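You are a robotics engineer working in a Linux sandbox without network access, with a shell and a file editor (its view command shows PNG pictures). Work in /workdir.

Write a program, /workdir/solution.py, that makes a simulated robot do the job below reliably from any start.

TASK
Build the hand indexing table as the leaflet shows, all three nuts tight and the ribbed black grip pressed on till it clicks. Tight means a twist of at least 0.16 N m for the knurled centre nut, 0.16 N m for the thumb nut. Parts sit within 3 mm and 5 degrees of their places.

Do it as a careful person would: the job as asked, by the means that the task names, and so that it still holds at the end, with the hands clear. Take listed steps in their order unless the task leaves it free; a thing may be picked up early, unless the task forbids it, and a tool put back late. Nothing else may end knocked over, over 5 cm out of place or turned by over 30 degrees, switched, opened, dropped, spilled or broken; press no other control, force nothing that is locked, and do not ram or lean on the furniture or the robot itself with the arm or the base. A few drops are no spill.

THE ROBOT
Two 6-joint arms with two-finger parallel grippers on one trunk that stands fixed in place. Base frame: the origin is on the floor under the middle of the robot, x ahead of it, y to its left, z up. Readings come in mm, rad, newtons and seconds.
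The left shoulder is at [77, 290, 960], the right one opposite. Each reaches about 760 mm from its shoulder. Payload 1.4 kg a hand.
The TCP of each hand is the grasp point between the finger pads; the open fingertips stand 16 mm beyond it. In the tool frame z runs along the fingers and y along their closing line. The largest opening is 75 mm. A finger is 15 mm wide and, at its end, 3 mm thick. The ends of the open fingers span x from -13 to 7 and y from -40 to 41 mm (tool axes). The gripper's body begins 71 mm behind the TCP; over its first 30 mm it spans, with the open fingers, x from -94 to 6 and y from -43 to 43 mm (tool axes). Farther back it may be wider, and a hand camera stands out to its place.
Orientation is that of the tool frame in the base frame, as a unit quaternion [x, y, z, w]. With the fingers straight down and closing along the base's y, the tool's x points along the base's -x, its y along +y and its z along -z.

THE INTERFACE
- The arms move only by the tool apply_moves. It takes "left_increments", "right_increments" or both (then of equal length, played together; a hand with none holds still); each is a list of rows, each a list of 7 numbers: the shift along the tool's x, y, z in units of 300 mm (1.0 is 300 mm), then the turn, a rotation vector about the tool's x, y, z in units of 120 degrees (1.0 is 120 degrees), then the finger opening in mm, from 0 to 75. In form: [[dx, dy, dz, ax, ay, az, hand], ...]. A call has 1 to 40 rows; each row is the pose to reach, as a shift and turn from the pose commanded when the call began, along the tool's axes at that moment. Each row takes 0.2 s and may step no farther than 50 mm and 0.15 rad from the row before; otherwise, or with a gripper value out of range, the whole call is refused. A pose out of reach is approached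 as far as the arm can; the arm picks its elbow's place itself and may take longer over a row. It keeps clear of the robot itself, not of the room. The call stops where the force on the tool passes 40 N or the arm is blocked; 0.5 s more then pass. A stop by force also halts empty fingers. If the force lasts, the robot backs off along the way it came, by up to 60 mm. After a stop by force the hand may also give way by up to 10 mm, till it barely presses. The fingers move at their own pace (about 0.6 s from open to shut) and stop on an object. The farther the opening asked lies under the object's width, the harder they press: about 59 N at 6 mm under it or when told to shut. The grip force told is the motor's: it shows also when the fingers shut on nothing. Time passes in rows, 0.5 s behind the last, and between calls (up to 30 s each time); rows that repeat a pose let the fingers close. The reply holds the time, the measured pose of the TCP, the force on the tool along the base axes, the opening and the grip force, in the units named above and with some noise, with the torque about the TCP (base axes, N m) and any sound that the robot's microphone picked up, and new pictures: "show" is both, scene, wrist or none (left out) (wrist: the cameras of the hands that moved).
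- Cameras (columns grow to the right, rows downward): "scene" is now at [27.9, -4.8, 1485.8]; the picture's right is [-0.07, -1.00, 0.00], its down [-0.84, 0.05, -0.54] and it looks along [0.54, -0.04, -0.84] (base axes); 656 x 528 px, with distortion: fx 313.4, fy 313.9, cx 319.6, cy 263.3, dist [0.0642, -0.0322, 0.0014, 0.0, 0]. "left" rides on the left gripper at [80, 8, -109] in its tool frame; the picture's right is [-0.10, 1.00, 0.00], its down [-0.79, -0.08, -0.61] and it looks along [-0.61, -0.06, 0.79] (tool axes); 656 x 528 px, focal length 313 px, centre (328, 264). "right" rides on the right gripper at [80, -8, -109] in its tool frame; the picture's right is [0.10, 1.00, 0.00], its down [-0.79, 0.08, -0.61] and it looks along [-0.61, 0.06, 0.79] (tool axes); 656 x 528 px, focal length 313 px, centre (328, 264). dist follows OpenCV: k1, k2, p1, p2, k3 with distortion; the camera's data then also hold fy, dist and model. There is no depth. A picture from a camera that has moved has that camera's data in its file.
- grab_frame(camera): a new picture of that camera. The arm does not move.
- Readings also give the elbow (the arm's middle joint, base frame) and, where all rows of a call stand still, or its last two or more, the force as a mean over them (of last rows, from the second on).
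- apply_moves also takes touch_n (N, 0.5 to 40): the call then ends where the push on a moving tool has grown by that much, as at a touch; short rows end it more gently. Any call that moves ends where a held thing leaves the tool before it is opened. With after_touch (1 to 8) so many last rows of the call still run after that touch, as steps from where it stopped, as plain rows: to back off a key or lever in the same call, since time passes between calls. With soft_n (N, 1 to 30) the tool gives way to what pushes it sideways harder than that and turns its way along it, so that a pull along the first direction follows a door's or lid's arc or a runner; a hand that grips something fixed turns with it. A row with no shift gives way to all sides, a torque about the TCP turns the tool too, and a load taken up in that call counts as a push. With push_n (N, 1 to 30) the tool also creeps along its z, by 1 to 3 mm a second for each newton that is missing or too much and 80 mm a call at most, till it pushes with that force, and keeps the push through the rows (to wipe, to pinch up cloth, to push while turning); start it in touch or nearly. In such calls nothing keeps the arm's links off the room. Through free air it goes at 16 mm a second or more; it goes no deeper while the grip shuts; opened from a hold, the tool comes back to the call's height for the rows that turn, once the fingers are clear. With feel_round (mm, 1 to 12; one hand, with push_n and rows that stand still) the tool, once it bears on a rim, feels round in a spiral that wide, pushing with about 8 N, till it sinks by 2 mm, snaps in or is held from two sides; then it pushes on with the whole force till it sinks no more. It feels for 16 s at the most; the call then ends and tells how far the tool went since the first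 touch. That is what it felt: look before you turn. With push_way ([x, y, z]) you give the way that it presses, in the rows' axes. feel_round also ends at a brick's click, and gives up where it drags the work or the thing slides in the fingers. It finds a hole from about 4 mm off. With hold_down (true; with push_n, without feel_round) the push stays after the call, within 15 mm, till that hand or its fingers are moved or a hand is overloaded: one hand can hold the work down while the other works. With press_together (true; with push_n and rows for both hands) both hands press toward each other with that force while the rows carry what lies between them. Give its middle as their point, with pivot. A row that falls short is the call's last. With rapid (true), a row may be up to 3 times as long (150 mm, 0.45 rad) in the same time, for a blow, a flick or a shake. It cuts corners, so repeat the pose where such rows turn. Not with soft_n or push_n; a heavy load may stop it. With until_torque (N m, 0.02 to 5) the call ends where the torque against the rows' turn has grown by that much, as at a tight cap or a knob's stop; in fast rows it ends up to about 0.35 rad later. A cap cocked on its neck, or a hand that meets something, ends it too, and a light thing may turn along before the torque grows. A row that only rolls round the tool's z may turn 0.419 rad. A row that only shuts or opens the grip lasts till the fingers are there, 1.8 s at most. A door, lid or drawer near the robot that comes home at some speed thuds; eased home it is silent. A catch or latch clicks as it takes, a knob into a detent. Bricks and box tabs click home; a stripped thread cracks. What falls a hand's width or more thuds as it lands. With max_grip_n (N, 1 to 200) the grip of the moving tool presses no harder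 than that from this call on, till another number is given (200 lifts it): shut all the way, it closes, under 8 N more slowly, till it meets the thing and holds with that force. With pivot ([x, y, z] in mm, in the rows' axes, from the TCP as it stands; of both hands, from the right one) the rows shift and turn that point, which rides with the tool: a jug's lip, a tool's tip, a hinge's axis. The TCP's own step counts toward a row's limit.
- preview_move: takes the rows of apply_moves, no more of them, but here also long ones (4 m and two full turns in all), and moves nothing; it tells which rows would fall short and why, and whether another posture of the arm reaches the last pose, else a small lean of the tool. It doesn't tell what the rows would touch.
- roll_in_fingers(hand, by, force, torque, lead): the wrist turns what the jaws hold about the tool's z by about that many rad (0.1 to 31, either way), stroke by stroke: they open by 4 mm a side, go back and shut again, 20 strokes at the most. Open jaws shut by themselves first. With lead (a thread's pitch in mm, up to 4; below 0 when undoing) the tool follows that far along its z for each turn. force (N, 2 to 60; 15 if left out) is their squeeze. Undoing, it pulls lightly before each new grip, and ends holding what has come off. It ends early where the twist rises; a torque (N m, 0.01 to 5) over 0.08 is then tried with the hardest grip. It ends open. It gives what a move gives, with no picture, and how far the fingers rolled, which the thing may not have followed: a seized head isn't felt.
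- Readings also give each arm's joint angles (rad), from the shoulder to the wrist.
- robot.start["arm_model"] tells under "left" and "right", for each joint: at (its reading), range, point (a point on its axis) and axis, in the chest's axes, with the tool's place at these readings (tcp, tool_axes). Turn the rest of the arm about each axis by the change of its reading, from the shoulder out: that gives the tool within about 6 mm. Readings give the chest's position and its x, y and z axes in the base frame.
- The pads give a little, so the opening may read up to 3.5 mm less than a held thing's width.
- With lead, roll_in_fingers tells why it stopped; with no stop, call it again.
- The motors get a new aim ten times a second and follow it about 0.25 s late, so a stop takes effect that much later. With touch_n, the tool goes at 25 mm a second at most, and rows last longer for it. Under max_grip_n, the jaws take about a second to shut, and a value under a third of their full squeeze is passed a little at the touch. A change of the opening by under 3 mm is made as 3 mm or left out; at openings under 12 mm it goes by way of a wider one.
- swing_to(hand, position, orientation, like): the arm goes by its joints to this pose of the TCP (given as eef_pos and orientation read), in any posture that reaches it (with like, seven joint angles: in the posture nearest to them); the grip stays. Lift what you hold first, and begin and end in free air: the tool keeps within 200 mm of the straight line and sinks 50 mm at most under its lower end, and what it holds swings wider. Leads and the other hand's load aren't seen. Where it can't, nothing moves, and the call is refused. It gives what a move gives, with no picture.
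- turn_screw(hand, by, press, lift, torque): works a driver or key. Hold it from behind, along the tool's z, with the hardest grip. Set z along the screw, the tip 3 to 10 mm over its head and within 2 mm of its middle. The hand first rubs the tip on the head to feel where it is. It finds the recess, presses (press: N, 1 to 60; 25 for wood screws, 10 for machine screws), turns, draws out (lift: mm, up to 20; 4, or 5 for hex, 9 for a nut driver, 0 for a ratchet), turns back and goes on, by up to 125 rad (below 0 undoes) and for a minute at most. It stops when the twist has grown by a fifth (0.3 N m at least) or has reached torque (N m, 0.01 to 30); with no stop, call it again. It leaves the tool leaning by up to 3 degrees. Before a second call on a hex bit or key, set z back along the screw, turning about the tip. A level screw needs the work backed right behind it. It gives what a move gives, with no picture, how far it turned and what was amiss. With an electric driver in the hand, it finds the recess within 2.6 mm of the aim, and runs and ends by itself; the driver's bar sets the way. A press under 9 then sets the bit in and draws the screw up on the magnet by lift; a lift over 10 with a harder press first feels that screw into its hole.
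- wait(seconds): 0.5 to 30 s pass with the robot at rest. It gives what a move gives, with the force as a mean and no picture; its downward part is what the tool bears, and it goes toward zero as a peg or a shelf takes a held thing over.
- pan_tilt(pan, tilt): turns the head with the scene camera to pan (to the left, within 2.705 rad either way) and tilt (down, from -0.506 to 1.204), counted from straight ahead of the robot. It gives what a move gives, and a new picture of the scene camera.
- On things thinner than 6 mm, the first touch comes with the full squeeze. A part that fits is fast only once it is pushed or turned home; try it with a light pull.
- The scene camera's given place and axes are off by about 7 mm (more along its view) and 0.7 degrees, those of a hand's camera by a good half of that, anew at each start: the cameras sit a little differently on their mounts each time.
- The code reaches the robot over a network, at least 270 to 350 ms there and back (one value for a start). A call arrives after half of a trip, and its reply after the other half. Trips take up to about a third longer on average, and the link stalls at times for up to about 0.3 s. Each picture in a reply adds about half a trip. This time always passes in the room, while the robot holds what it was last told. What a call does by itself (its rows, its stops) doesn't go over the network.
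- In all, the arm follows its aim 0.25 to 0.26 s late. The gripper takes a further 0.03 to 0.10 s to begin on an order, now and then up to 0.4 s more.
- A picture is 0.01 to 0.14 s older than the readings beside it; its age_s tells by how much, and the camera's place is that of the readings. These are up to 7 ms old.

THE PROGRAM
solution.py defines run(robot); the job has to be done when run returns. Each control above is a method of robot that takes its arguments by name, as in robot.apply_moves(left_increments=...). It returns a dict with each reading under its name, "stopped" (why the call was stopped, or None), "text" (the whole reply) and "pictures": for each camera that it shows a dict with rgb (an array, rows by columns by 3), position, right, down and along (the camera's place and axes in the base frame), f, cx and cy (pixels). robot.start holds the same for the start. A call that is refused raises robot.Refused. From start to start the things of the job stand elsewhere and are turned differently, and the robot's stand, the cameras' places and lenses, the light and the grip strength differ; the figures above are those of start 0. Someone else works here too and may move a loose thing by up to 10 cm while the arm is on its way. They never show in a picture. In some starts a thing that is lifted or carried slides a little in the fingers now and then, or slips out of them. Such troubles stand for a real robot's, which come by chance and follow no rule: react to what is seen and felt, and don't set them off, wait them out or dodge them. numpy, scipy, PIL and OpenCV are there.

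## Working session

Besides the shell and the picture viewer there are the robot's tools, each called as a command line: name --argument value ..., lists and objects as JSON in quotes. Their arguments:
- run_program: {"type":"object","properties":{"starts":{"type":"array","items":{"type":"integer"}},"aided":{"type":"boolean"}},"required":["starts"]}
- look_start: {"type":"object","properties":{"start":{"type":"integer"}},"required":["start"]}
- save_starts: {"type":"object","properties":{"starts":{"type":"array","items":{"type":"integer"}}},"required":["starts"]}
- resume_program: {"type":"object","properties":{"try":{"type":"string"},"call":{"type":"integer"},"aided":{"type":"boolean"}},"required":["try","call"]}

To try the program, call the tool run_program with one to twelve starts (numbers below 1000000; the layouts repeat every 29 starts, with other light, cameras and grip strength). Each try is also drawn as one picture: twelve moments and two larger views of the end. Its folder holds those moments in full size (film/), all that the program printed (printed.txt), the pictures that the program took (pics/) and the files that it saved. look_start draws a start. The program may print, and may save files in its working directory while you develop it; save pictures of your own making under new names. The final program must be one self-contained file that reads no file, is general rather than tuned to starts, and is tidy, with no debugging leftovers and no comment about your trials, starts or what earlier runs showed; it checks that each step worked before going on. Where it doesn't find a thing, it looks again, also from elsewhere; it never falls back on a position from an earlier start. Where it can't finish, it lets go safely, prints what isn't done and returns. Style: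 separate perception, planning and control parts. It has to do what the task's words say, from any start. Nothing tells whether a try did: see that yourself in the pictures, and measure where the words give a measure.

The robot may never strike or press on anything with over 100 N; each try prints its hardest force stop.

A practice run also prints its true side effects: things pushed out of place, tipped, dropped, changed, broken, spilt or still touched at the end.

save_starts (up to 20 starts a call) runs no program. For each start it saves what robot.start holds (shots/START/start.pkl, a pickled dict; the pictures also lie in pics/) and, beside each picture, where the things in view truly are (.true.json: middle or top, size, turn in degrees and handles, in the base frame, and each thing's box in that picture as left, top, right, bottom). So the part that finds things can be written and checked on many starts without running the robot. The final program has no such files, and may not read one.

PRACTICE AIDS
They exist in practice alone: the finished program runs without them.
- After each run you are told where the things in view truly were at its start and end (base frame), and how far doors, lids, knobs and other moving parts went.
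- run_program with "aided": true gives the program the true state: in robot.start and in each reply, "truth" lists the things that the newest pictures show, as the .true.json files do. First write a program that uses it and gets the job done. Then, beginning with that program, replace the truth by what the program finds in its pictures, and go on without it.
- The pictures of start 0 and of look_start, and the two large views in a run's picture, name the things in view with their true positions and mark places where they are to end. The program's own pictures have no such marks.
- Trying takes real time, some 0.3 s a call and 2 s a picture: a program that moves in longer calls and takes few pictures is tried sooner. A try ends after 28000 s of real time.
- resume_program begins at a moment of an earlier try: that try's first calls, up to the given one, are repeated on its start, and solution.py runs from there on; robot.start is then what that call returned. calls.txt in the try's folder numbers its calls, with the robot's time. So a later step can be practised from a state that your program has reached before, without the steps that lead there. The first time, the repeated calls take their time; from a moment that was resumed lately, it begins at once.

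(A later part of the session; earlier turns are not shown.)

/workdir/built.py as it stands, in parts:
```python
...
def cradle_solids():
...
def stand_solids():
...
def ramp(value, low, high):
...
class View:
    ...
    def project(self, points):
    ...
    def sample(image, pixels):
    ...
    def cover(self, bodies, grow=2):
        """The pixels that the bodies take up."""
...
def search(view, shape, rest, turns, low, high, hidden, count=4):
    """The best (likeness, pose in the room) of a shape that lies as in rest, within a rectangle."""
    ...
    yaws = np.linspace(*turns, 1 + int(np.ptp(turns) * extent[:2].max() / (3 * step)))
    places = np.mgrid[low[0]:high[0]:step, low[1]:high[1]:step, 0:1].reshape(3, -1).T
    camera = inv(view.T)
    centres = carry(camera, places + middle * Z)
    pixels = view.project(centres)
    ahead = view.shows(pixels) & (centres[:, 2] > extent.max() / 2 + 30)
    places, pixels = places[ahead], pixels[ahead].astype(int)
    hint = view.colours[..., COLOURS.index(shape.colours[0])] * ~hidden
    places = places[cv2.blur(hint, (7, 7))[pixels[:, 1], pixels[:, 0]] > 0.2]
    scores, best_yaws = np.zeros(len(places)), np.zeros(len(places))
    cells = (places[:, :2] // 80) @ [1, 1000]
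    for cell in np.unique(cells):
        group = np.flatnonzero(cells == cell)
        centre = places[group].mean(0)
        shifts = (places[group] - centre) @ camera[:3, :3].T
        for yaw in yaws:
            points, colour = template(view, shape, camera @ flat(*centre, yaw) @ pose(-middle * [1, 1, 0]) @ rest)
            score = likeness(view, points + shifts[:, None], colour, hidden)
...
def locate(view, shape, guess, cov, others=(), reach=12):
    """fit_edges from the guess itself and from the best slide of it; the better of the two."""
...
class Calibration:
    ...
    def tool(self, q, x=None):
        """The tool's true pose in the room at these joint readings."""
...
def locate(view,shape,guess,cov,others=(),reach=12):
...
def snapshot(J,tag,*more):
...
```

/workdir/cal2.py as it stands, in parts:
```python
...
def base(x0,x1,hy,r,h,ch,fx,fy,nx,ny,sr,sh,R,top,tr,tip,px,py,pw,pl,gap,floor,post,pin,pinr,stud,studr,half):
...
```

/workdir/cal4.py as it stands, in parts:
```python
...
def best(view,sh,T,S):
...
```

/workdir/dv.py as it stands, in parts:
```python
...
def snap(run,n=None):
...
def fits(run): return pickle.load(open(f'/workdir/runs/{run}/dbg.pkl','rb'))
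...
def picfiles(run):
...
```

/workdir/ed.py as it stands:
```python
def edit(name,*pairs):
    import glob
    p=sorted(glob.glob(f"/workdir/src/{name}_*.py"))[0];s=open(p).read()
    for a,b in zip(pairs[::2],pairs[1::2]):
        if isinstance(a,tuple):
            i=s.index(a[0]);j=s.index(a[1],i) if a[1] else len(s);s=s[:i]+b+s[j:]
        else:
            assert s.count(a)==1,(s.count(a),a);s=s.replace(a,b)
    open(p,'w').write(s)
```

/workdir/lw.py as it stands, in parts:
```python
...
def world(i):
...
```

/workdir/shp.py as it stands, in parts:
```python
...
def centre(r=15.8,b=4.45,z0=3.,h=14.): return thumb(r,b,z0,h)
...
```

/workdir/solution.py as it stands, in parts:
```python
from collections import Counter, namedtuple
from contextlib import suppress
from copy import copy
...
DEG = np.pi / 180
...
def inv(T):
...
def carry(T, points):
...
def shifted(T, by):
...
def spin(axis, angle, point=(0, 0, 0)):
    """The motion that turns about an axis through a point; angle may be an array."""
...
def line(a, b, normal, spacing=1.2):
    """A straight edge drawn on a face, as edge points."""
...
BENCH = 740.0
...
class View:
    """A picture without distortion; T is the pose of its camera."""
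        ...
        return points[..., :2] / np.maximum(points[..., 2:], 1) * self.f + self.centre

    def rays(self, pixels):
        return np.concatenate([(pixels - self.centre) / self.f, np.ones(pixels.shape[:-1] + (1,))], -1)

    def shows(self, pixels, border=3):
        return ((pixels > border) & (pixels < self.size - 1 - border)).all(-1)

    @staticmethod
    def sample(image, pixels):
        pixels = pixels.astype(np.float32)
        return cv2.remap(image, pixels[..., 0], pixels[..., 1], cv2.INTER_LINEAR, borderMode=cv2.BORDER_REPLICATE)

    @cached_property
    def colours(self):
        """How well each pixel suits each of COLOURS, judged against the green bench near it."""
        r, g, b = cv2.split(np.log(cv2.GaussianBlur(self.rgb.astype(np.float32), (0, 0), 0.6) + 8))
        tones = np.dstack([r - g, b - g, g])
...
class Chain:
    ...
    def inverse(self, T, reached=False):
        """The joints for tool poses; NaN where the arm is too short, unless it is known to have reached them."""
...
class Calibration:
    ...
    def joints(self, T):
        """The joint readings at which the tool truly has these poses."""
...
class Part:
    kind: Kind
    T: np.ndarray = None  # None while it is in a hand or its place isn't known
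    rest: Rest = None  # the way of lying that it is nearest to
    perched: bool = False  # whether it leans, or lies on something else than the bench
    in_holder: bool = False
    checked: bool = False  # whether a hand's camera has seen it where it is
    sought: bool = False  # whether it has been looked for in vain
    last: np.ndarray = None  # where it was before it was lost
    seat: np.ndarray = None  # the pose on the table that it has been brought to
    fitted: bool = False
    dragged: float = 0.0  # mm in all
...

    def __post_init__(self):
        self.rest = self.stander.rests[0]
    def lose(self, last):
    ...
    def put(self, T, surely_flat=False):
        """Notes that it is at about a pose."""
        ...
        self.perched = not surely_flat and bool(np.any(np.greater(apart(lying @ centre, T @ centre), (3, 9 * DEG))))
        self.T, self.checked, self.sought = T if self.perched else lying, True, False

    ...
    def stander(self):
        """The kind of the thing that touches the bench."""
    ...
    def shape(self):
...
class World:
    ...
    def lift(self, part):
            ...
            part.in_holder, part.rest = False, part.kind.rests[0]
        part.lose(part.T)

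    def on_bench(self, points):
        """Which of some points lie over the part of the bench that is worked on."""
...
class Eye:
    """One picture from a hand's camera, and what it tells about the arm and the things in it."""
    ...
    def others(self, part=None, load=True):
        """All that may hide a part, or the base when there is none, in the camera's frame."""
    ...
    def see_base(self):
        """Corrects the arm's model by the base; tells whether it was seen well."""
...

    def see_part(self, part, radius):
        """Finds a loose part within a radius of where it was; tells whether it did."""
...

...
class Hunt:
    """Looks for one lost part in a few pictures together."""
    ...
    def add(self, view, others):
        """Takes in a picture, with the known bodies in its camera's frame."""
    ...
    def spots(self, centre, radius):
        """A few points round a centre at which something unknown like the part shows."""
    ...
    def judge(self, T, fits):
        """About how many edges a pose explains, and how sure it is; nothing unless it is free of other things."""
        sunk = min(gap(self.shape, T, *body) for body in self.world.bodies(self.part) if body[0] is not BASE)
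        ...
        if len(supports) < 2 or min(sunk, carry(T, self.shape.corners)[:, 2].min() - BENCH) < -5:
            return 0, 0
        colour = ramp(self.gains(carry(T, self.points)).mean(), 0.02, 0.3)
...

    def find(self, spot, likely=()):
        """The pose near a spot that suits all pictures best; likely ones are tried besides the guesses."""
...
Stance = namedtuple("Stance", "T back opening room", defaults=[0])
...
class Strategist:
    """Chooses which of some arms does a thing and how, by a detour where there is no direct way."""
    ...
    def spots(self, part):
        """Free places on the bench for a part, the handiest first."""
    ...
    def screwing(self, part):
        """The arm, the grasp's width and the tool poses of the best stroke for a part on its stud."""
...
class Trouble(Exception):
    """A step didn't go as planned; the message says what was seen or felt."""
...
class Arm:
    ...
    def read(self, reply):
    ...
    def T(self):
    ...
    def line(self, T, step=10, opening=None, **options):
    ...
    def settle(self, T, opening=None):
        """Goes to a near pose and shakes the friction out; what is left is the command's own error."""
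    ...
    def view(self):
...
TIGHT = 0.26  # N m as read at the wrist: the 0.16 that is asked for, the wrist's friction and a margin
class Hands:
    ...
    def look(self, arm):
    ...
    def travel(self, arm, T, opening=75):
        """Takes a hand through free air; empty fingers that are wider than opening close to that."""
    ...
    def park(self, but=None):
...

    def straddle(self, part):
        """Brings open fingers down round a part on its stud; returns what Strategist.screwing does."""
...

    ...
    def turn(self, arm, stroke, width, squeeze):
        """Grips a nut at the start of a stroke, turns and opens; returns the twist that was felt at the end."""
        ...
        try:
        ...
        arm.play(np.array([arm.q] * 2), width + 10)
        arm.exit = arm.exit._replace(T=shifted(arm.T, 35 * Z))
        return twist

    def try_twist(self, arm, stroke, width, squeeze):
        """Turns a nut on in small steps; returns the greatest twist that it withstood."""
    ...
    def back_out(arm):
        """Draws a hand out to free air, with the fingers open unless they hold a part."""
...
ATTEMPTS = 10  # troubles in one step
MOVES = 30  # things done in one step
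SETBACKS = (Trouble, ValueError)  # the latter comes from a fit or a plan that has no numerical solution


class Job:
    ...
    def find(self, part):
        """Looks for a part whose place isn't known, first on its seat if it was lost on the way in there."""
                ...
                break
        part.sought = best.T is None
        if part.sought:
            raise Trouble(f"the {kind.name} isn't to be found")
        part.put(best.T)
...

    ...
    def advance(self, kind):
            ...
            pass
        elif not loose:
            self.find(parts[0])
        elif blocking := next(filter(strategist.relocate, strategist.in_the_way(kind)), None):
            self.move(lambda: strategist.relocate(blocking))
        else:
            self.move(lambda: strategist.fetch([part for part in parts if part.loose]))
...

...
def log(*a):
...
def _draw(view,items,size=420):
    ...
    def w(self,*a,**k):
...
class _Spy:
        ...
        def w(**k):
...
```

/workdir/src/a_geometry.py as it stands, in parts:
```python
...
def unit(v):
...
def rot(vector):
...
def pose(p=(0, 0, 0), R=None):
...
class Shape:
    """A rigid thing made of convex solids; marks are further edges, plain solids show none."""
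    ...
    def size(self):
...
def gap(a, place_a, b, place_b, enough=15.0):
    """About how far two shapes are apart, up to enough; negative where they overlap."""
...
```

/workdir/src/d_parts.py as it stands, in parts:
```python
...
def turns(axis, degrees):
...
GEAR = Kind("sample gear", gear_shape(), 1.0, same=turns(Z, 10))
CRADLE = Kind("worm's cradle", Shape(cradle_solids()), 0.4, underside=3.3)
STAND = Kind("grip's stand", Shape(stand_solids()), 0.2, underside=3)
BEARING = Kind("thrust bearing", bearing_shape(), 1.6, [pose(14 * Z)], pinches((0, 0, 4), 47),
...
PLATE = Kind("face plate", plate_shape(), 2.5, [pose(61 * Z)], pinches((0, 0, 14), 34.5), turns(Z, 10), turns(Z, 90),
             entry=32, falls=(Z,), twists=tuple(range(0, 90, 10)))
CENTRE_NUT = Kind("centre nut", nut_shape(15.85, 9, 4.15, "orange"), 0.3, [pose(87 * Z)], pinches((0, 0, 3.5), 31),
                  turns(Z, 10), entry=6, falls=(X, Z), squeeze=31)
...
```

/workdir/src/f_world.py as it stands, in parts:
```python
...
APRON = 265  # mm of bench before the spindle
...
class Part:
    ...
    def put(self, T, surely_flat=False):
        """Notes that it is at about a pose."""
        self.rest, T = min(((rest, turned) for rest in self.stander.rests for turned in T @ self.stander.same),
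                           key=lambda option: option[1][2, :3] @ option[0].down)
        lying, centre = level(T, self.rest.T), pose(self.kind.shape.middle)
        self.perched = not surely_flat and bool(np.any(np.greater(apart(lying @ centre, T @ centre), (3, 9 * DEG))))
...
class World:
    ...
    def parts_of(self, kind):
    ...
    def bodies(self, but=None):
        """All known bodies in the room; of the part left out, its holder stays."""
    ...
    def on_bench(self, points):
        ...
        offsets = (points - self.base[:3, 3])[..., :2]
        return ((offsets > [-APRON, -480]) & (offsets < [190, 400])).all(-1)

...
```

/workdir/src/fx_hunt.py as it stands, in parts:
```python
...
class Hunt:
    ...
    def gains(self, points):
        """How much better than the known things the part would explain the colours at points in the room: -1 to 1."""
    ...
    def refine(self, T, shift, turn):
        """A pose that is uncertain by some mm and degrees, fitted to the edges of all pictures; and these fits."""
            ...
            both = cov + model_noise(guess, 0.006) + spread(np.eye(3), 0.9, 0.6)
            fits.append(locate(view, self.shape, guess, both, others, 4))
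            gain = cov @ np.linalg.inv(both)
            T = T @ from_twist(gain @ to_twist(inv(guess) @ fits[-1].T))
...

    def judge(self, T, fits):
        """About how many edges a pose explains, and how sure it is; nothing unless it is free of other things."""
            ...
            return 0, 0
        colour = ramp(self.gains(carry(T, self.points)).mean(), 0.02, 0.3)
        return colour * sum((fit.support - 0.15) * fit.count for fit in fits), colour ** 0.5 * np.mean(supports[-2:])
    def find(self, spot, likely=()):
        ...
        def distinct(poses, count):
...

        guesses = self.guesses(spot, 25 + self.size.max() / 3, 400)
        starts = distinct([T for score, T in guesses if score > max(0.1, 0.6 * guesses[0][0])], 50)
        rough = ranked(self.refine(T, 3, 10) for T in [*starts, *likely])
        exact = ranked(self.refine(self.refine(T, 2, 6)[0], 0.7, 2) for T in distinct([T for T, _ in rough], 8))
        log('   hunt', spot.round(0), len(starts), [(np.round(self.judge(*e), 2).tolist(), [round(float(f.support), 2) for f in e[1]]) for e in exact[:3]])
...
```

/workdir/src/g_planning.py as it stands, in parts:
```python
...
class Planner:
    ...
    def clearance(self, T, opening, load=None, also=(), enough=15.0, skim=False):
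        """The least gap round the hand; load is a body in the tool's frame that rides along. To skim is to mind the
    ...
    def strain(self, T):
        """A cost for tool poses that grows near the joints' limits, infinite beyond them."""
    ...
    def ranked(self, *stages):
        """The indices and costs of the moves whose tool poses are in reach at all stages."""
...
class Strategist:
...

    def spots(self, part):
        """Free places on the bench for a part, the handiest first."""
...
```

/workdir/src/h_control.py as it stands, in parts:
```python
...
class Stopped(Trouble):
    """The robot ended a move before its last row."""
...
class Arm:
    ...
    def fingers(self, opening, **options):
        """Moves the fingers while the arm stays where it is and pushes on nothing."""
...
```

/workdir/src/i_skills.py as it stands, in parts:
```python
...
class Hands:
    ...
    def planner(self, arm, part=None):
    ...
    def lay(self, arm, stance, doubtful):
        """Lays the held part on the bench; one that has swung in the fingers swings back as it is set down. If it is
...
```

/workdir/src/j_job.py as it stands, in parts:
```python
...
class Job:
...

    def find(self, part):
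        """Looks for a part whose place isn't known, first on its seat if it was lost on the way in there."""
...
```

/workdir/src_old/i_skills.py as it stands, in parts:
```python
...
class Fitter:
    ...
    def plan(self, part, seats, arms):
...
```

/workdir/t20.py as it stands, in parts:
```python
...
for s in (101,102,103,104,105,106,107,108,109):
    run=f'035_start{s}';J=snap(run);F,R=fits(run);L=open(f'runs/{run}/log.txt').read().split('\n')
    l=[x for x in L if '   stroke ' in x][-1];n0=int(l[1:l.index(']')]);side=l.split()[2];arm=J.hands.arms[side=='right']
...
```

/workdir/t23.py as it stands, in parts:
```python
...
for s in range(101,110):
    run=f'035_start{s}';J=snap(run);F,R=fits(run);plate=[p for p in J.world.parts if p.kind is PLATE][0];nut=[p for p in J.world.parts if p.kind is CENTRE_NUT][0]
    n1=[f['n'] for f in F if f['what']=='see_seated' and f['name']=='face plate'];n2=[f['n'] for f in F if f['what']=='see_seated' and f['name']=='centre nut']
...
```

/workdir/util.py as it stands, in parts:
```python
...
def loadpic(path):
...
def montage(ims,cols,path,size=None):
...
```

```bash
cd /workdir; export OMP_NUM_THREADS=1 OPENBLAS_NUM_THREADS=1; python3 - <<'E'
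from ed import edit
edit('a','from contextlib import suppress','from contextlib import contextmanager, suppress')
edit('fx',('''        """About how many edges a pose explains, and how sure''','''            return 0, 0'''),'''        """About how many edges a pose explains, and how sure it is."""
        supports = sorted(fit.support / self.part.kind.crispness for fit in fits if fit.count > 40)
        if len(supports) < 2 or carry(T, self.shape.corners)[:, 2].min() < BENCH - 5:
''')
edit('f','sought: bool = False  # whether it has been looked for in vain','sought: int = 0  # how often it has been looked for in vain','lying, True, False','lying, True, 0')
edit('j','''        part.sought = best.T is None
        if part.sought:
''','''        if best.T is None:
            part.sought += 1
''','''        elif not loose:
            self.find(parts[0])
''','''        elif not loose:
            if parts[0].sought >= SEARCHES:
                raise Trouble("it is gone")
            self.find(parts[0])
''','MOVES = 30  # things done in one step\n','MOVES = 30  # things done in one step\nSEARCHES = 2  # of the whole bench for one part\n')
edit('i',('''    def straddle(self''','''    @staticmethod
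    def swing_back'''),'''    @contextmanager
    def straddling(self, part):
        """Keeps open fingers round a part on its stud; gives what Strategist.screwing does."""
        arm, width, tools = self.strategist.screwing(part) or (None, None, None)
        if arm is None:
            raise Trouble("there is no room to turn it")
        part.mishaps[arm.side] += 1
        middle = tools[len(tools) // 2]
        log('   stroke', arm.side, len(tools))
        self.park(but=arm)
        self.travel(arm, shifted(middle, 40 * Z), width + 10)
        self.look(arm)
        arm.settle(shifted(middle, 22 * Z), width + 10)
        self.look(arm)
        try:
            arm.line(middle, 5)
            yield arm, width, tools
        finally:
            arm.exit = Stance(shifted(arm.T, 35 * Z), Z, width + 10)
        self.back_out(arm)

    def tighten(self, part):
        """Turns a nut down its stud stroke by stroke till it is tight; returns the arm that did it."""
        squeeze, sag = part.kind.squeeze, 0
        with self.straddling(part) as (arm, width, tools):
            for _ in range(12 * 48 // len(tools)):
                stroke = arm.model.joints(shifted(tools, sag * Z))
                if self.turn(arm, stroke, width, squeeze) > 0.11:
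                    twist = self.try_twist(arm, stroke[max(0, len(tools) // 2 - 3):], width, squeeze)
                    if twist >= TIGHT:
                        return arm
                    squeeze += 6 * (twist > 0.15)
                log('   height %.1f sag %.1f' % ((arm.T - tools[0])[2, 3], sag))
                sag = np.clip(sag + 0.6 * (tools[0] - arm.T)[2, 3], -2, 5)
            raise Trouble("it doesn't get tight")

    def rotate(self, part, angle):
        """Turns a part on its stud counter-clockwise by an angle, as far as one stroke goes."""
        with self.straddling(part) as (arm, width, tools):
            most = 7.5 * DEG * (len(tools) - 2)
            arc = spin(Z, np.linspace(-0.5, 0.5, 9) * np.clip(angle, -most, most), part.seat[:3, 3])
            self.turn(arm, arm.model.joints(arc @ tools[len(tools) // 2]), width, 60)

''','''        arm.exit = arm.exit._replace(T=shifted(arm.T, 35 * Z))
        return twist
''','''        return twist
''','''            part.lose(part.T)
            raise Trouble("it isn't where it was")''','''            part.lose(part.T)
            part.mishaps[arm.side] += 0.4
            raise Trouble("it isn't where it was")''')
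E
cat > hu.py <<'E'
from dv import *
import solution as S
S.log=lambda *a: print(*a) if ('hunt' in str(a[0]) or 'spot' in str(a[0])) and VERB[0] else None
VERB=[1]
def fixup(J):
    for p in J.world.parts:
        if p.rest is None: p.rest=p.stander.rests[0]
        p.sought=int(p.sought)*0
    return J
def eye2(J,run,n):
    side,f,_=picfiles(run)[n];arm=J.hands.arms[side=='right']
    F,R=fits(run);w=[x for x in F if x['n']==n]
    arm.width=w[0]['width'] if w else 75
    v=View(util.loadpic(f));arm.q=arm.chain.inverse(v.T@inv(arm.model.nominal_mount),reached=True);e=Eye(arm,v,J.world);e.see_base();return e
def build(J,run,ns,part):
    H=Hunt(part,J.world)
    for n in ns:
        e=eye2(J,run,n);e.camera;H.add(e.view,e.others(part,False))
    return H
def pics(H,T,size=330): return [S._draw(sh.view,[(H.shape,inv(sh.view.T)@T,sh.others)],size) for sh in H.shots]
E
cat > t24.py <<'E'
# Hunt on ordinary parts: three looks before the grasp
from hu import *
VERB[0]=0
for s in sys.argv[2:]:
    run=f'035_start{s}';F,R=fits(run);L=open(f'runs/{run}/log.txt').read().split('\n')
    for l in L:
        if '==' not in l or not any(k in l for k in sys.argv[1].split(',')): continue
        n=int(l[1:l.index(']')]);name=l.split('== ')[1].split(' left')[0].split(' right')[0]
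        J=fixup(snap(run,n));f0=[f for f in F if f['n']==n and f['what']=='see_part' and f['name'].rstrip('+')==name and f['ok']]
        if not f0: continue
        T0=f0[0]['cam']@f0[0]['T'];cand=[p for p in J.world.parts if p.kind.name==name and p.loose]
        if not cand: continue
        part=min(cand,key=lambda p:np.linalg.norm((p.T-T0)[:3,3]))
        looks=[f for f in F if f['n']<=n+3 and f['what']=='see_part' and f['ok'] and f['name'].rstrip('+')==name and np.linalg.norm((f['cam']@f['T']-T0)[:3,3])<5]
        ch=[f0[0]]
        for _ in range(2): ch.append(max(looks,key=lambda f:min(np.linalg.norm((f['cam']-g['cam'])[:3,3]) for g in ch)-0.6*np.linalg.norm(f['T'][:3,3])))
        ns=list(dict.fromkeys(f['n'] for f in ch))
        if len(ns)<2: continue
        part.lose(T0);t=time.process_time();H=build(J,run,ns,part);sp=H.spots(T0[:3,3]+[30,-20,0],140)
        mid=carry(T0,part.kind.shape.middle);d=[round(float(np.linalg.norm((p-mid)[:2]))) for p in sp];out=[]
        for p in sp[:3]:
            f=H.find(p)
            if f.T is None: out.append('none');continue
            part.put(f.T);out.append('%.2f d%.1f %s%s'%(f.sureness,np.linalg.norm(part.middle-mid),'OVER%s'%part.rest.down if part.overturned else 'up',' perched' if part.perched else ''));part.lose(T0)
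        print(s,name,ns,d,out,'%.0fs'%(time.process_time()-t),flush=True)
E
timeout 570 python3 t24.py "bearing,wheel,shell,worm,clamp,nut,grip,plate" 101 102
```

```text
101 thrust bearing [48, 50, 44] [6, 170, 187] ['0.77 d0.6 up', '0.48 d164.2 OVER[1. 0. 0.] perched', '0.49 d230.3 OVER[1. 0. 0.] perched'] 36s
101 worm wheel [85, 87] [10] ['0.47 d0.3 up'] 14s
101 half shell [119, 33, 121] [0] ['0.63 d0.3 up'] 18s
101 half shell [141, 35, 33] [1, 68] ['0.58 d0.9 up', '0.53 d71.7 up'] 30s
101 worm shaft [175, 37, 177] [4] ['0.80 d21.5 up perched'] 24s
101 saddle clamp [199, 175, 141] [2] ['0.76 d1.1 up'] 12s
101 saddle clamp [226, 141, 35] [2, 88] ['0.75 d1.4 up', '0.72 d90.3 up'] 27s
101 thumb nut [250, 141, 252] [3] ['0.69 d1.2 up'] 13s
101 thumb nut [322, 175, 324] [3] ['0.68 d0.9 up'] 15s
101 worm's cradle [395, 199, 322] [0] ['0.70 d0.3 up'] 27s
101 hand grip [407, 31, 409] [2] ['0.62 d1.3 up'] 24s
101 face plate [435, 437] [153, 9, 129] ['0.34 d131.2 up perched', '0.00 d23.2 OVER[0. 0. 1.] perched', '0.46 d139.4 OVER[0. 0. 1.] perched'] 43s
101 centre nut [457, 42, 459] [1] ['0.75 d0.5 up'] 12s
102 thrust bearing [44, 33, 46] [1] ['0.71 d0.9 up'] 13s
102 worm wheel [69, 36, 71] [0] ['0.51 d0.9 up'] 19s
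102 half shell [94, 96, 38] [1, 27] ['0.64 d1.1 up', '0.50 d1.5 up perched'] 28s
102 half shell [135, 40, 137] [1] ['0.52 d1.1 up'] 16s
102 worm shaft [162, 31, 164] [10] ['0.68 d2.9 up'] 25s
102 saddle clamp [186, 31, 188] [2] ['0.78 d0.3 up'] 14s
102 saddle clamp [209, 44, 33] [2] ['0.70 d2.2 up'] 15s
102 thumb nut [250, 186, 69] [2] ['0.76 d0.9 up'] 14s
102 thumb nut [320, 322] [6, 31] ['0.57 d1.2 up', '0.57 d1.2 up'] 16s
102 hand grip [389, 162, 186] [2] ['0.67 d1.2 up'] 21s
102 face plate [419, 421, 42] [10, 95] ['0.66 d2.1 up', '0.55 d4.4 up perched'] 42s
102 centre nut [442, 444, 69] [2, 159] ['0.70 d1.7 up', '0.00 d161.7 OVER[1. 0. 0.] perched'] 20s
```

```bash
cd /workdir; export OMP_NUM_THREADS=1 OPENBLAS_NUM_THREADS=1; python3 - <<'E'
from ed import edit
edit('d','Shape(cradle_solids()), 0.4, underside=3.3)','Shape(cradle_solids()), 0.4, same=turns(Z, 360), underside=3.3)','Shape(stand_solids()), 0.2, underside=3)','Shape(stand_solids()), 0.2, same=turns(Z, 360), underside=3)')
edit('fx','''    def spots(self''','''    def flat_guesses(self, centre, radius):
        """The poses on the bench that suit the colours best, for each picture and each way of lying."""
        for view, others, _, _ in self.shots:
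            hidden = view.cover(others)
            for rest in self.part.stander.rests:
                found = search(view, self.shape, rest.T, rest.yaws, centre[:2] - radius, centre[:2] + radius, hidden, 1)
                yield from (T for score, T in found if score > 0.3)

    def spots(self''',
'''        guesses = self.guesses(spot, 25 + self.size.max() / 3, 400)
        starts = distinct([T for score, T in guesses if score > max(0.1, 0.6 * guesses[0][0])], 50)
        rough = ranked(self.refine(T, 3, 10) for T in [*starts, *likely])
''','''        radius = 25 + self.size.max() / 3
        guesses = self.guesses(spot, radius, 400)
        starts = distinct([T for score, T in guesses if score > max(0.1, 0.6 * guesses[0][0])], 45)
        rough = ranked(self.refine(T, 3, 10) for T in [*starts, *self.flat_guesses(spot, radius), *likely])
''')
E
cat > t25.py <<'E'
from hu import *
ims=[]
for run,ns,name in (('035_start101',[48,50,44],'thrust bearing'),('035_start101',[435,437],'face plate')):
    J=fixup(snap(run,ns[0]));part=[p for p in J.world.parts if p.kind.name==name][0];T0=part.T;part.lose(T0)
    H=build(J,run,ns,part)
    for p in H.spots(T0[:3,3]+[30,-20,0],140):
        f=H.find(p);print(f.sureness,f.T[:3,3].round(0),T0[:3,3].round(0))
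        ims+=pics(H,f.T,260)+[np.zeros((260,260,3),np.uint8)]*(3-len(ns))
montage(ims,6,'m.png',(216,216))
E
python3 t25.py
```

```text
   spot 0.50 [285. 228. 762.]
   spot 0.46 [394. 373. 781.]
   spot 0.36 [310. 364. 798.]
   hunt [285. 228. 762.] 23 [([395.12, 0.79], [0.81, 0.78, 0.63]), ([394.08, 0.8], [0.82, 0.78, 0.63]), ([377.34, 0.76], [0.81, 0.72, 0.58])]
0.7916046074713416 [280. 226. 741.] [282. 227. 740.]
   hunt [394. 373. 781.] 45 [([200.93, 0.47], [0.54, 0.0, 0.41]), ([199.76, 0.47], [0.53, 0.0, 0.41]), ([199.47, 0.47], [0.53, 0.0, 0.41])]
0.47250247531108935 [433. 373. 765.] [282. 227. 740.]
   hunt [310. 364. 798.] 45 [([232.8, 0.56], [0.53, 0.0, 0.6]), ([193.6, 0.42], [0.49, 0.0, 0.36]), ([183.74, 0.41], [0.49, 0.0, 0.34])]
0.563891856831261 [289. 366. 781.] [282. 227. 740.]
   spot 0.76 [494. 385. 769.]
   spot 0.73 [456. 257. 786.]
   hunt [494. 385. 769.] 45 [([251.96, 0.41], [0.52, 0.31]), ([219.08, 0.37], [0.46, 0.28]), ([185.95, 0.34], [0.57, 0.1])]
0.41208108761241785 [445. 399. 784.] [448. 255. 740.]
   hunt [456. 257. 786.] 45 [([0, 0], [0.07, 0.06]), ([0, 0], [0.06, 0.06]), ([0, 0], [0.22, 0.07])]
0 [442. 268. 773.] [448. 255. 740.]
```

View /workdir/m.png

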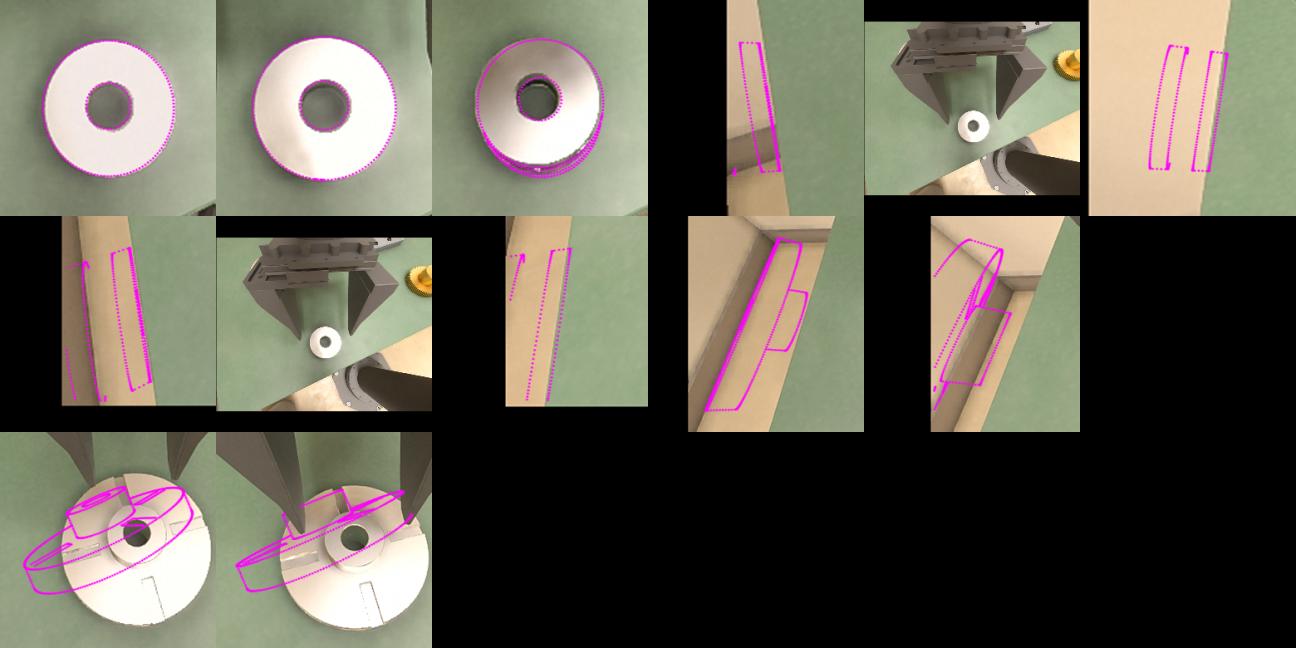

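```bash
cd /workdir; export OMP_NUM_THREADS=1 OPENBLAS_NUM_THREADS=1; cat > t26.py <<'E'
from hu import *
run,ns,name=('035_start101',[435,437],'face plate')
J=fixup(snap(run,ns[0]));part=[p for p in J.world.parts if p.kind.name==name][0];T0=part.T;part.lose(T0)
H=build(J,run,ns,part)
print('true',H.gains(carry(T0,H.points)).mean(),len(H.points))
T,fs=H.refine(T0,3,10);print(T[:3,3],[f.support for f in fs],H.judge(T,fs))
for T in H.flat_guesses(np.array([456,257,786.]),57):
    print(T[:3,3],T[2,2]);T,fs=H.refine(T,3,10);print('  ',T[:3,3],[f.support for f in fs],H.judge(T,fs))
# bench outline from head pictures
ims=[]
for s in (101,102,105,109):
    run=f'035_start{s}';J=snap(run,30);pf=picfiles(run);n=min(k for k in pf if pf[k][0]=='scene');v=View(util.loadpic(pf[n][1]));b=J.world.base[:3,3]
    xs,ys=np.mgrid[330:-350:-2.,600:-700:-2.];P=np.stack([xs+b[0],ys+b[1],0*xs+740],-1);px=v.project(carry(inv(v.T),P))
    im=View.sample(v.rgb,px)[:,:,::-1].copy();f=lambda x,y:(int((600-y)/2),int((330-x)/2))
    cv2.rectangle(im,f(-265,-480),f(190,400),(0,0,255),1);cv2.putText(im,str(b.round(0)),(5,15),0,.5,(0,0,255));ims.append(im)
montage(ims,2,'m.png')
E
python3 t26.py
```

```text
true 0.4563065859882462 100
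[448.58 254.77 739.73] [np.float64(0.7102503326222108), np.float64(0.6363134589000471)] (np.float64(702.3807302994674), np.float64(0.673281895761129))
[463. 264. 740.] 1.0
   [457.35 260.43 738.95] [np.float64(0.0788427223265512), np.float64(0.07709144998448411)] (np.float64(-66.30009104782405), np.float64(0.06386690156208502))
[463. 264. 766.] -1.0
   [461.33 263.57 767.61] [np.float64(0.030555719012050585), np.float64(0.021487560770854987)] (np.float64(-64.07279565536253), np.float64(0.022120054433770003))
[447. 256. 740.] 1.0
   [448.54 254.84 739.75] [np.float64(0.5988899333781639), np.float64(0.5274364258500609)] (np.float64(559.3111539135609), np.float64(0.5631631796141123))
[455. 264. 766.] -1.0
   [449.77 257.   756.6 ] [np.float64(0.11189061297209274), np.float64(0.6383759810874868)] (0, 0)
```

View /workdir/m.png

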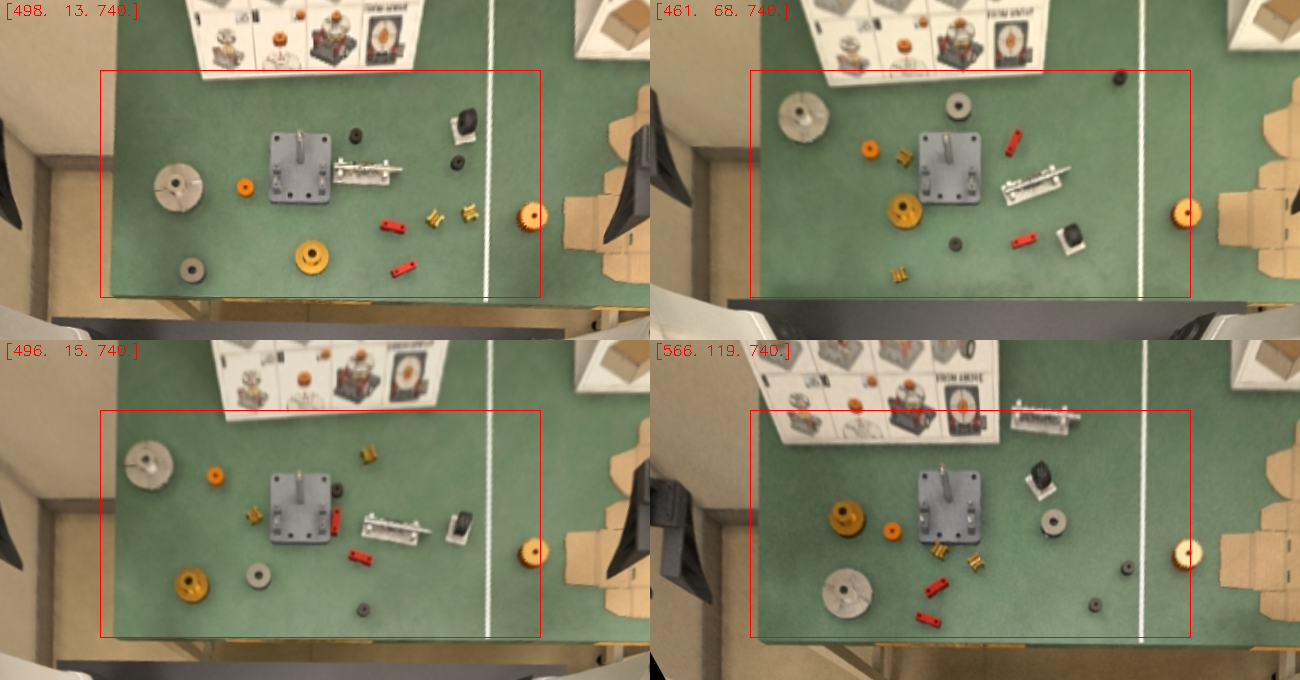

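```bash
cd /workdir; export OMP_NUM_THREADS=1 OPENBLAS_NUM_THREADS=1; python3 - <<'E'
from ed import edit
edit('c','''    places = places[cv2.blur(hint, (7, 7))[pixels[:, 1], pixels[:, 0]] > 0.2]
''','''    window = int(np.clip(0.45 * extent[:2].min() * view.f / (view.T[2, 3] - BENCH), 7, 60))
    places = places[cv2.blur(hint, (window, window))[pixels[:, 1], pixels[:, 0]] > 0.2]
''')
edit('f','(offsets > [-APRON, -480]) & (offsets < [190, 400])','(offsets > [5 - APRON, -480]) & (offsets < [230, 358])')
edit('fx','''            fits.append(locate(view, self.shape, guess, both, others, 4))
''','''            reach = np.clip(np.sqrt(np.trace(cov[:3, :3]) / 3) * view.f / max(guess[2, 3], 50), 4, 14)
            fits.append(locate(view, self.shape, guess, both, others, reach))
''','rough = ranked(self.refine(T, 3, 10) for T in [*starts, *self.flat_guesses(spot, radius), *likely])',
'''starts += [*self.flat_guesses(spot, radius), *likely]
        rough = ranked(self.refine(T, max(3, self.size.max() / 16), 10) for T in starts)''',
('''        colour = ramp(self.gains(carry(T, self.points))''','''    def find('''),'''        colour, weight = ramp(self.gains(carry(T, self.points)).mean(), 0.02, 0.3), 1 if self.borne(T) else 0.55
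        edges = sum((fit.support - 0.15) * fit.count for fit in fits)
        return weight * colour * edges, weight * colour ** 0.5 * np.mean(supports[-2:])

''','''    def judge(self''','''    def borne(self, T):
        """Whether the part would lie flat on the bench at a pose, or else touch a known thing."""
        trial = copy(self.part)
        trial.put(T)
        return not trial.perched or any(gap(self.shape, T, *body, 7) < 6 for body in self.world.bodies(self.part))

    def judge(self''')
edit('f','''        self.rest, T = min(((rest, turned) for rest in self.stander.rests for turned in T @ self.stander.same),
                           key=lambda option: option[1][2, :3] @ option[0].down)
''','''        twins, rests = T @ self.stander.same, self.stander.rests
        heights = twins[:, 2, :3] @ np.transpose([rest.down for rest in rests])
        twin, rest = np.unravel_index(heights.argmin(), heights.shape)
        self.rest, T = rests[rest], twins[twin]
''')
E
python3 t25.py;  timeout 500 python3 t24.py "bearing,wheel,shell,worm,nut,grip,plate" 103
```

```text
   spot 0.50 [285. 229. 762.]
   hunt [285. 229. 762.] 26 [([382.61, 0.77], [0.81, 0.72, 0.58]), ([339.57, 0.77], [0.81, 0.73, 0.56]), ([314.78, 0.72], [0.81, 0.74, 0.63])]
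0.7674055638710069 [280. 226. 758.] [282. 227. 740.]
   spot 0.72 [457. 256. 786.]
   hunt [457. 256. 786.] 49 [([557.04, 0.56], [0.6, 0.53]), ([0, 0], [0.1, 0.07]), ([0, 0], [0.07, 0.08])]
0.5615044279783927 [449. 255. 740.] [448. 255. 740.]
103 thrust bearing [46, 48] [4, 60] ['0.66 d0.5 up', '0.66 d1.2 up'] 17s
103 worm wheel [73, 75] [3] ['0.47 d1.7 up'] 15s
103 half shell [97, 40, 99] [3] ['0.61 d1.4 up'] 20s
103 half shell [118, 31, 120] [3] ['0.63 d1.1 up'] 18s
103 worm shaft [146, 33, 148] [10, 159] ['0.82 d1.3 up', '0.00 d214.4 up perched'] 34s
103 thumb nut [210, 31, 118] [1] ['0.70 d0.8 up'] 14s
103 thumb nut [216, 218, 210] [4, 126, 68] ['0.69 d0.7 up', '0.73 d129.7 up', '0.27 d71.0 OVER[0. 0. 1.] perched'] 36s
103 thumb nut [286, 216, 288] [1] ['0.72 d0.7 up'] 14s
103 hand grip [356, 286, 170] [2] ['0.64 d1.0 up'] 22s
103 hand grip [378, 376, 380] [2] ['0.68 d0.7 OVER[-0. -1. -0.]'] 17s
103 hand grip [394, 392, 396] [1] ['0.63 d0.5 up'] 14s
103 face plate [423, 425, 42] [7] ['0.52 d0.4 up'] 27s
103 centre nut [446, 286, 97] [1] ['0.76 d1.6 up'] 13s
```

```bash
cd /workdir; export OMP_NUM_THREADS=1 OPENBLAS_NUM_THREADS=1; python3 - <<'E'
from ed import edit
edit('d','entry=62, falls=(Z,))','entry=62, falls=(Z,), crispness=0.8)')
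E
cat > t27.py <<'E'
from hu import *
VERB[0]=0
for s in sys.argv[1:]:
    run=f'035_start{s}';J=fixup(snap(run,45));pf=picfiles(run);n=min(k for k in pf if pf[k][0]=='scene');v=View(util.loadpic(pf[n][1]));out=[];t=time.process_time()
    for part in J.world.parts:
        if not part.kind.seats or part.T is None: continue
        T0=part.T;mid=part.middle;part.lose(T0);H=Hunt(part,J.world);H.add(v,[(sh,inv(v.T)@T) for sh,T in J.world.bodies(part)])
        sp=H.spots(J.world.base[:3,3],480);part.T=T0
        out.append((part.kind.name[-6:],[round(float(np.linalg.norm((p-mid)[:2]))) for p in sp]))
    print(s,out,'%.0fs'%(time.process_time()-t))
E
python3 t27.py 101 102 105 109 110
```

```text
101 [('earing', [3]), (' wheel', [1]), (' shell', [9, 36]), (' shell', [7, 35]), (' shaft', [53]), (' clamp', [9, 46]), (' clamp', [18, 85]), ('mb nut', [3, 27, 52]), ('mb nut', [2, 27, 51]), ('d grip', [16, 75]), (' plate', [21]), ('re nut', [3, 34])] 13s
102 [('earing', [4, 53, 272]), (' wheel', [6]), (' shell', [4, 35]), (' shell', [6, 33, 61]), (' shaft', [58, 447]), (' clamp', [13]), (' clamp', [8, 46]), ('mb nut', [5, 30]), ('mb nut', [7, 29, 57]), ('d grip', [12, 568]), (' plate', [31]), ('re nut', [3, 37])] 13s
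105 [('earing', [3]), (' wheel', [18]), (' shell', [5, 31, 59]), (' shell', [9, 38, 68]), (' shaft', [36, 452]), (' clamp', [14, 91]), (' clamp', [21]), ('mb nut', [6, 30, 59]), ('mb nut', [1, 24]), ('d grip', [19]), (' plate', [28]), ('re nut', [6, 39, 643])] 11s
109 [('earing', [7, 56, 562]), (' wheel', [19]), (' shell', [8, 34, 61]), (' shell', [6, 37, 290]), (' shaft', [42, 509, 379]), (' clamp', [13]), (' clamp', [14, 50]), ('mb nut', [8, 32, 738]), ('mb nut', [8, 29, 756]), ('d grip', [14, 69, 514]), (' plate', [18, 349, 657]), ('re nut', [1, 32, 303])] 11s
110 [('earing', [5, 388, 330]), (' wheel', [21]), (' shell', [5, 32, 476]), (' shell', [6, 32, 222]), (' shaft', [47, 392]), (' clamp', [23, 66]), (' clamp', [8, 43]), ('mb nut', [2, 25, 51]), ('mb nut', [4, 27, 55]), ('d grip', [13, 70, 583]), (' plate', [28, 160]), ('re nut', [7, 39, 444])] 12s
```

```bash
cd /workdir; export OMP_NUM_THREADS=1 OPENBLAS_NUM_THREADS=1; python3 t19.py
```

```text
025_start14 FAILED [('thumb nut right final lean 1', 'grasp#', 0, 'calls after', 265, 'row 25')]
025_start2 BUILT [('centre nut left final lean 5', 'grasp#', 0, 'calls after', 478, 'row 26'), ('centre nut left final lean 5', 'grasp#', 0, 'calls after', 487, 'row 13')]
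027_start18 FAILED [('worm wheel left final lean 1', 'grasp#', 0, 'calls after', 56, 'row 5')]
028_start27 FAILED [('worm wheel left final lean 5', 'grasp#', 0, 'calls after', 54, 'row 5')]
030_start62 FAILED [('thumb nut left final lean 30', 'grasp#', 9, 'calls after', 3, 'row 7')]
032_start78 FAILED [('thrust bearing left final le', 'grasp#', 1, 'calls after', 2, 'row 22')]
033_start31 BUILT [('half shell left STAGE lean 3', 'grasp#', 4, 'calls after', 1, 'row 6')]
033_start35 FAILED [('half shell left final lean 1', 'grasp#', 6, 'calls after', 3, 'row 4')]
034_start35 FAILED [('thumb nut left final lean 5 ', 'grasp#', 5, 'calls after', 1, 'row 5')]
035_start100 FAILED [('hand grip right final lean 0', 'grasp#', 11, 'calls after', 1, 'row 6')]
035_start103 BUILT [('hand grip right final lean 8', 'grasp#', 10, 'calls after', 3, 'row 9')]
035_start106 BUILT [('hand grip right final lean 8', 'grasp#', 10, 'calls after', 7, 'row 5')]
035_start110 FAILED [('half shell left final lean 1', 'grasp#', 3, 'calls after', 3, 'row 8')]
035_start111 FAILED [('worm shaft left final lean 5', 'grasp#', 7, 'calls after', 1, 'row 6')]
57
```

```bash
cd /workdir; export OMP_NUM_THREADS=1 OPENBLAS_NUM_THREADS=1; cat > x_drop.py <<'E'

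# dev: lets parts go at random, to practise finding them again
_ODDS={'thrust bearing':.2,'worm wheel':.15,'half shell':.22,'worm shaft':.35,'saddle clamp':.22,'thumb nut':.25,'hand grip':.45,'face plate':.25,'centre nut':.4}
_present=Hands.present;_asked=set();_R=[];_T0=_tm.time()
def _rng(self):
    if not _R: _R.append(np.random.default_rng(int(abs(sum(self.arms[0].robot.start['left_eef_pos']))*10)+int(self.arms[0].robot.start['pictures']['scene']['rgb'].sum())))
    return _R[0]
def _p(self,plan):
    arm,part,rng=plan.arm,plan.part,_rng(self)
    if part not in _asked:
        _asked.add(part)
        if rng.random()<_ODDS[part.kind.name]:
            pl=self.planner(arm);wide=min(75,arm.width+16)
            if rng.random()<0.45:
                for _ in range(30):
                    T=shifted(arm.T,rng.uniform(0,25)*Z)@pose(R=rot(unit(rng.standard_normal(3)*[.6,1,.3])*rng.uniform(10,55)*DEG))
                    if np.isfinite(pl.strain(T)) and pl.clearance(T,wide,arm.load.body)>3: arm.line(T);break
                log('DROP at lift',part.kind.name,'tilt %.0f'%(np.arccos((arm.T@arm.load.T)[2,:3]@arm.load.lay[2])/DEG))
                arm.fingers(wide);arm.exit=Stance(shifted(arm.T,45*Z),Z,0);raise Stopped('let go on purpose')
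            play=arm.play
            def cut(path,opening=None,**k):
                del arm.play
                n=int(rng.integers(2,max(3,min(len(path)-2,14))));path=path[:n+3];log('DROP in travel',part.kind.name,'row',n,'at',(arm.model.tool(path[min(n+1,len(path)-1)])@arm.load.T)[:3,3].round(0))
                play(path,np.where(np.arange(len(path))<n,0,wide));raise Stopped('let go on purpose')
            arm.play=cut
            try: return _present(self,plan)
            finally: arm.__dict__.pop('play',None)
    return _present(self,plan)
Hands.present=_p
_square=Job.square_plate;_tight=Hands.tighten
def _sq(self):
    if 'a' not in _asked:
        _asked.add('a')
        if _rng(self.hands).random()<.35: log('SKEW before nut');self.hands.rotate(self.world.parts_of(PLATE)[0],_rng(self.hands).uniform(-.6,.6))
    return _square(self)
Job.square_plate=_sq
def _ti(self,part):
    if part.kind is CENTRE_NUT and 'b' not in _asked:
        _asked.add('b')
        if _rng(self).random()<.35: log('SKEW under nut');self.rotate(self.world.parts_of(PLATE)[0],_rng(self).uniform(-.6,.6))
    return _tight(self,part)
Hands.tighten=_ti
_find=Job.find
def _fi(self,part):
    snapshot(self,'find')
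    if _tm.time()-_T0>4300: raise RuntimeError('out of practice time')
    return _find(self,part)
Job.find=_fi
E
cat sim.py | head -60; sed -n '/def advance/,/return True/p' src/j_job.py
```

```text
# dry run of the planner on the true layouts
from lw import *
def apply(W,plan):
    p=plan.part
    if isinstance(plan,Drag): p.T=shifted(p.T,plan.by);p.dragged+=np.linalg.norm(plan.by);return f'DRAG[{p.kind.name} {plan.arm.side[0]} lean{lean(plan.pick.T)} by{plan.by[:2].round()} r{plan.pick.room:.1f}]'
    W.lift(p);p.T=plan.goal;p.rest=max(p.kind.rests,key=lambda r:max(-(p.T@p.kind.same)[:,2,:3]@r.down));p.T=level(nearest(p.T@p.kind.same,level(p.T,p.rest.T)),p.rest.T) if p.overturned else p.T
    if plan.final: p.seat=plan.goal;p.fitted=True;return f'{p.kind.name.split()[-1][:3]}{plan.arm.side[0].upper()}{lean(plan.pick.T)}'+(f'(r{plan.pick.room:.1f})' if plan.pick.room<4.4 else '')
    return f'STAGE[{p.kind.name} {plan.arm.side[0]} lean{lean(plan.pick.T)} r{plan.pick.room:.1f}]'
for i in map(int,sys.argv[1:]) if sys.argv[1:] else range(29):
    W,arms=world(i);S=Strategist(W,arms);out=[];t=time.time();worst=0
    for p in W.parts[:-1]:
        for _ in range(3):
            if S.hemmed_in(p):
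                plan=S.relocate(p);out.append('early '+(apply(W,plan) if plan else 'NONE '+p.kind.name))
                if not plan: break
    for k in STEPS:
        for _ in range(8):
            ps=[p for p in W.parts if p.kind is k and not p.fitted]
            if not ps: break
            t1=time.time();bl=[S.relocate(p) or out.append('STUCK '+p.kind.name) for p in S.in_the_way(k)];plan=next(filter(None,bl),None) or S.fetch(ps);worst=max(worst,time.time()-t1)
            if not plan:
                out.append('NOWAY '+k.name)
                for p in ps: W.lift(p);p.T=p.seat=W.open_seats(p)[0];p.fitted=True
            else: out.append(apply(W,plan))
    print(i,'%.0fs/%.0fs'%(time.time()-t,worst),*out,flush=True)
    def advance(self, kind):
        """Does one thing that brings the parts of a kind nearer to being fitted; tells whether there was one to do."""
        strategist = self.hands.strategist
        parts = [part for part in self.world.parts_of(kind) if not part.fitted]
        if not parts:
            return kind in (PLATE, CENTRE_NUT) and self.square_plate()
        started, loose = [part for part in parts if part.seat is not None], [part for part in parts if part.loose]
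        if started:
            self.check_seat(self.hands.tighten(started[0]), started[0])
            started[0].fitted = True
        elif self.find_strays():
            pass
        elif not loose:
            if parts[0].sought >= SEARCHES:
                raise Trouble("it is gone")
            self.find(parts[0])
        elif blocking := next(filter(strategist.relocate, strategist.in_the_way(kind)), None):
            self.move(lambda: strategist.relocate(blocking))
        else:
            self.move(lambda: strategist.fetch([part for part in parts if part.loose]))
        return True
```

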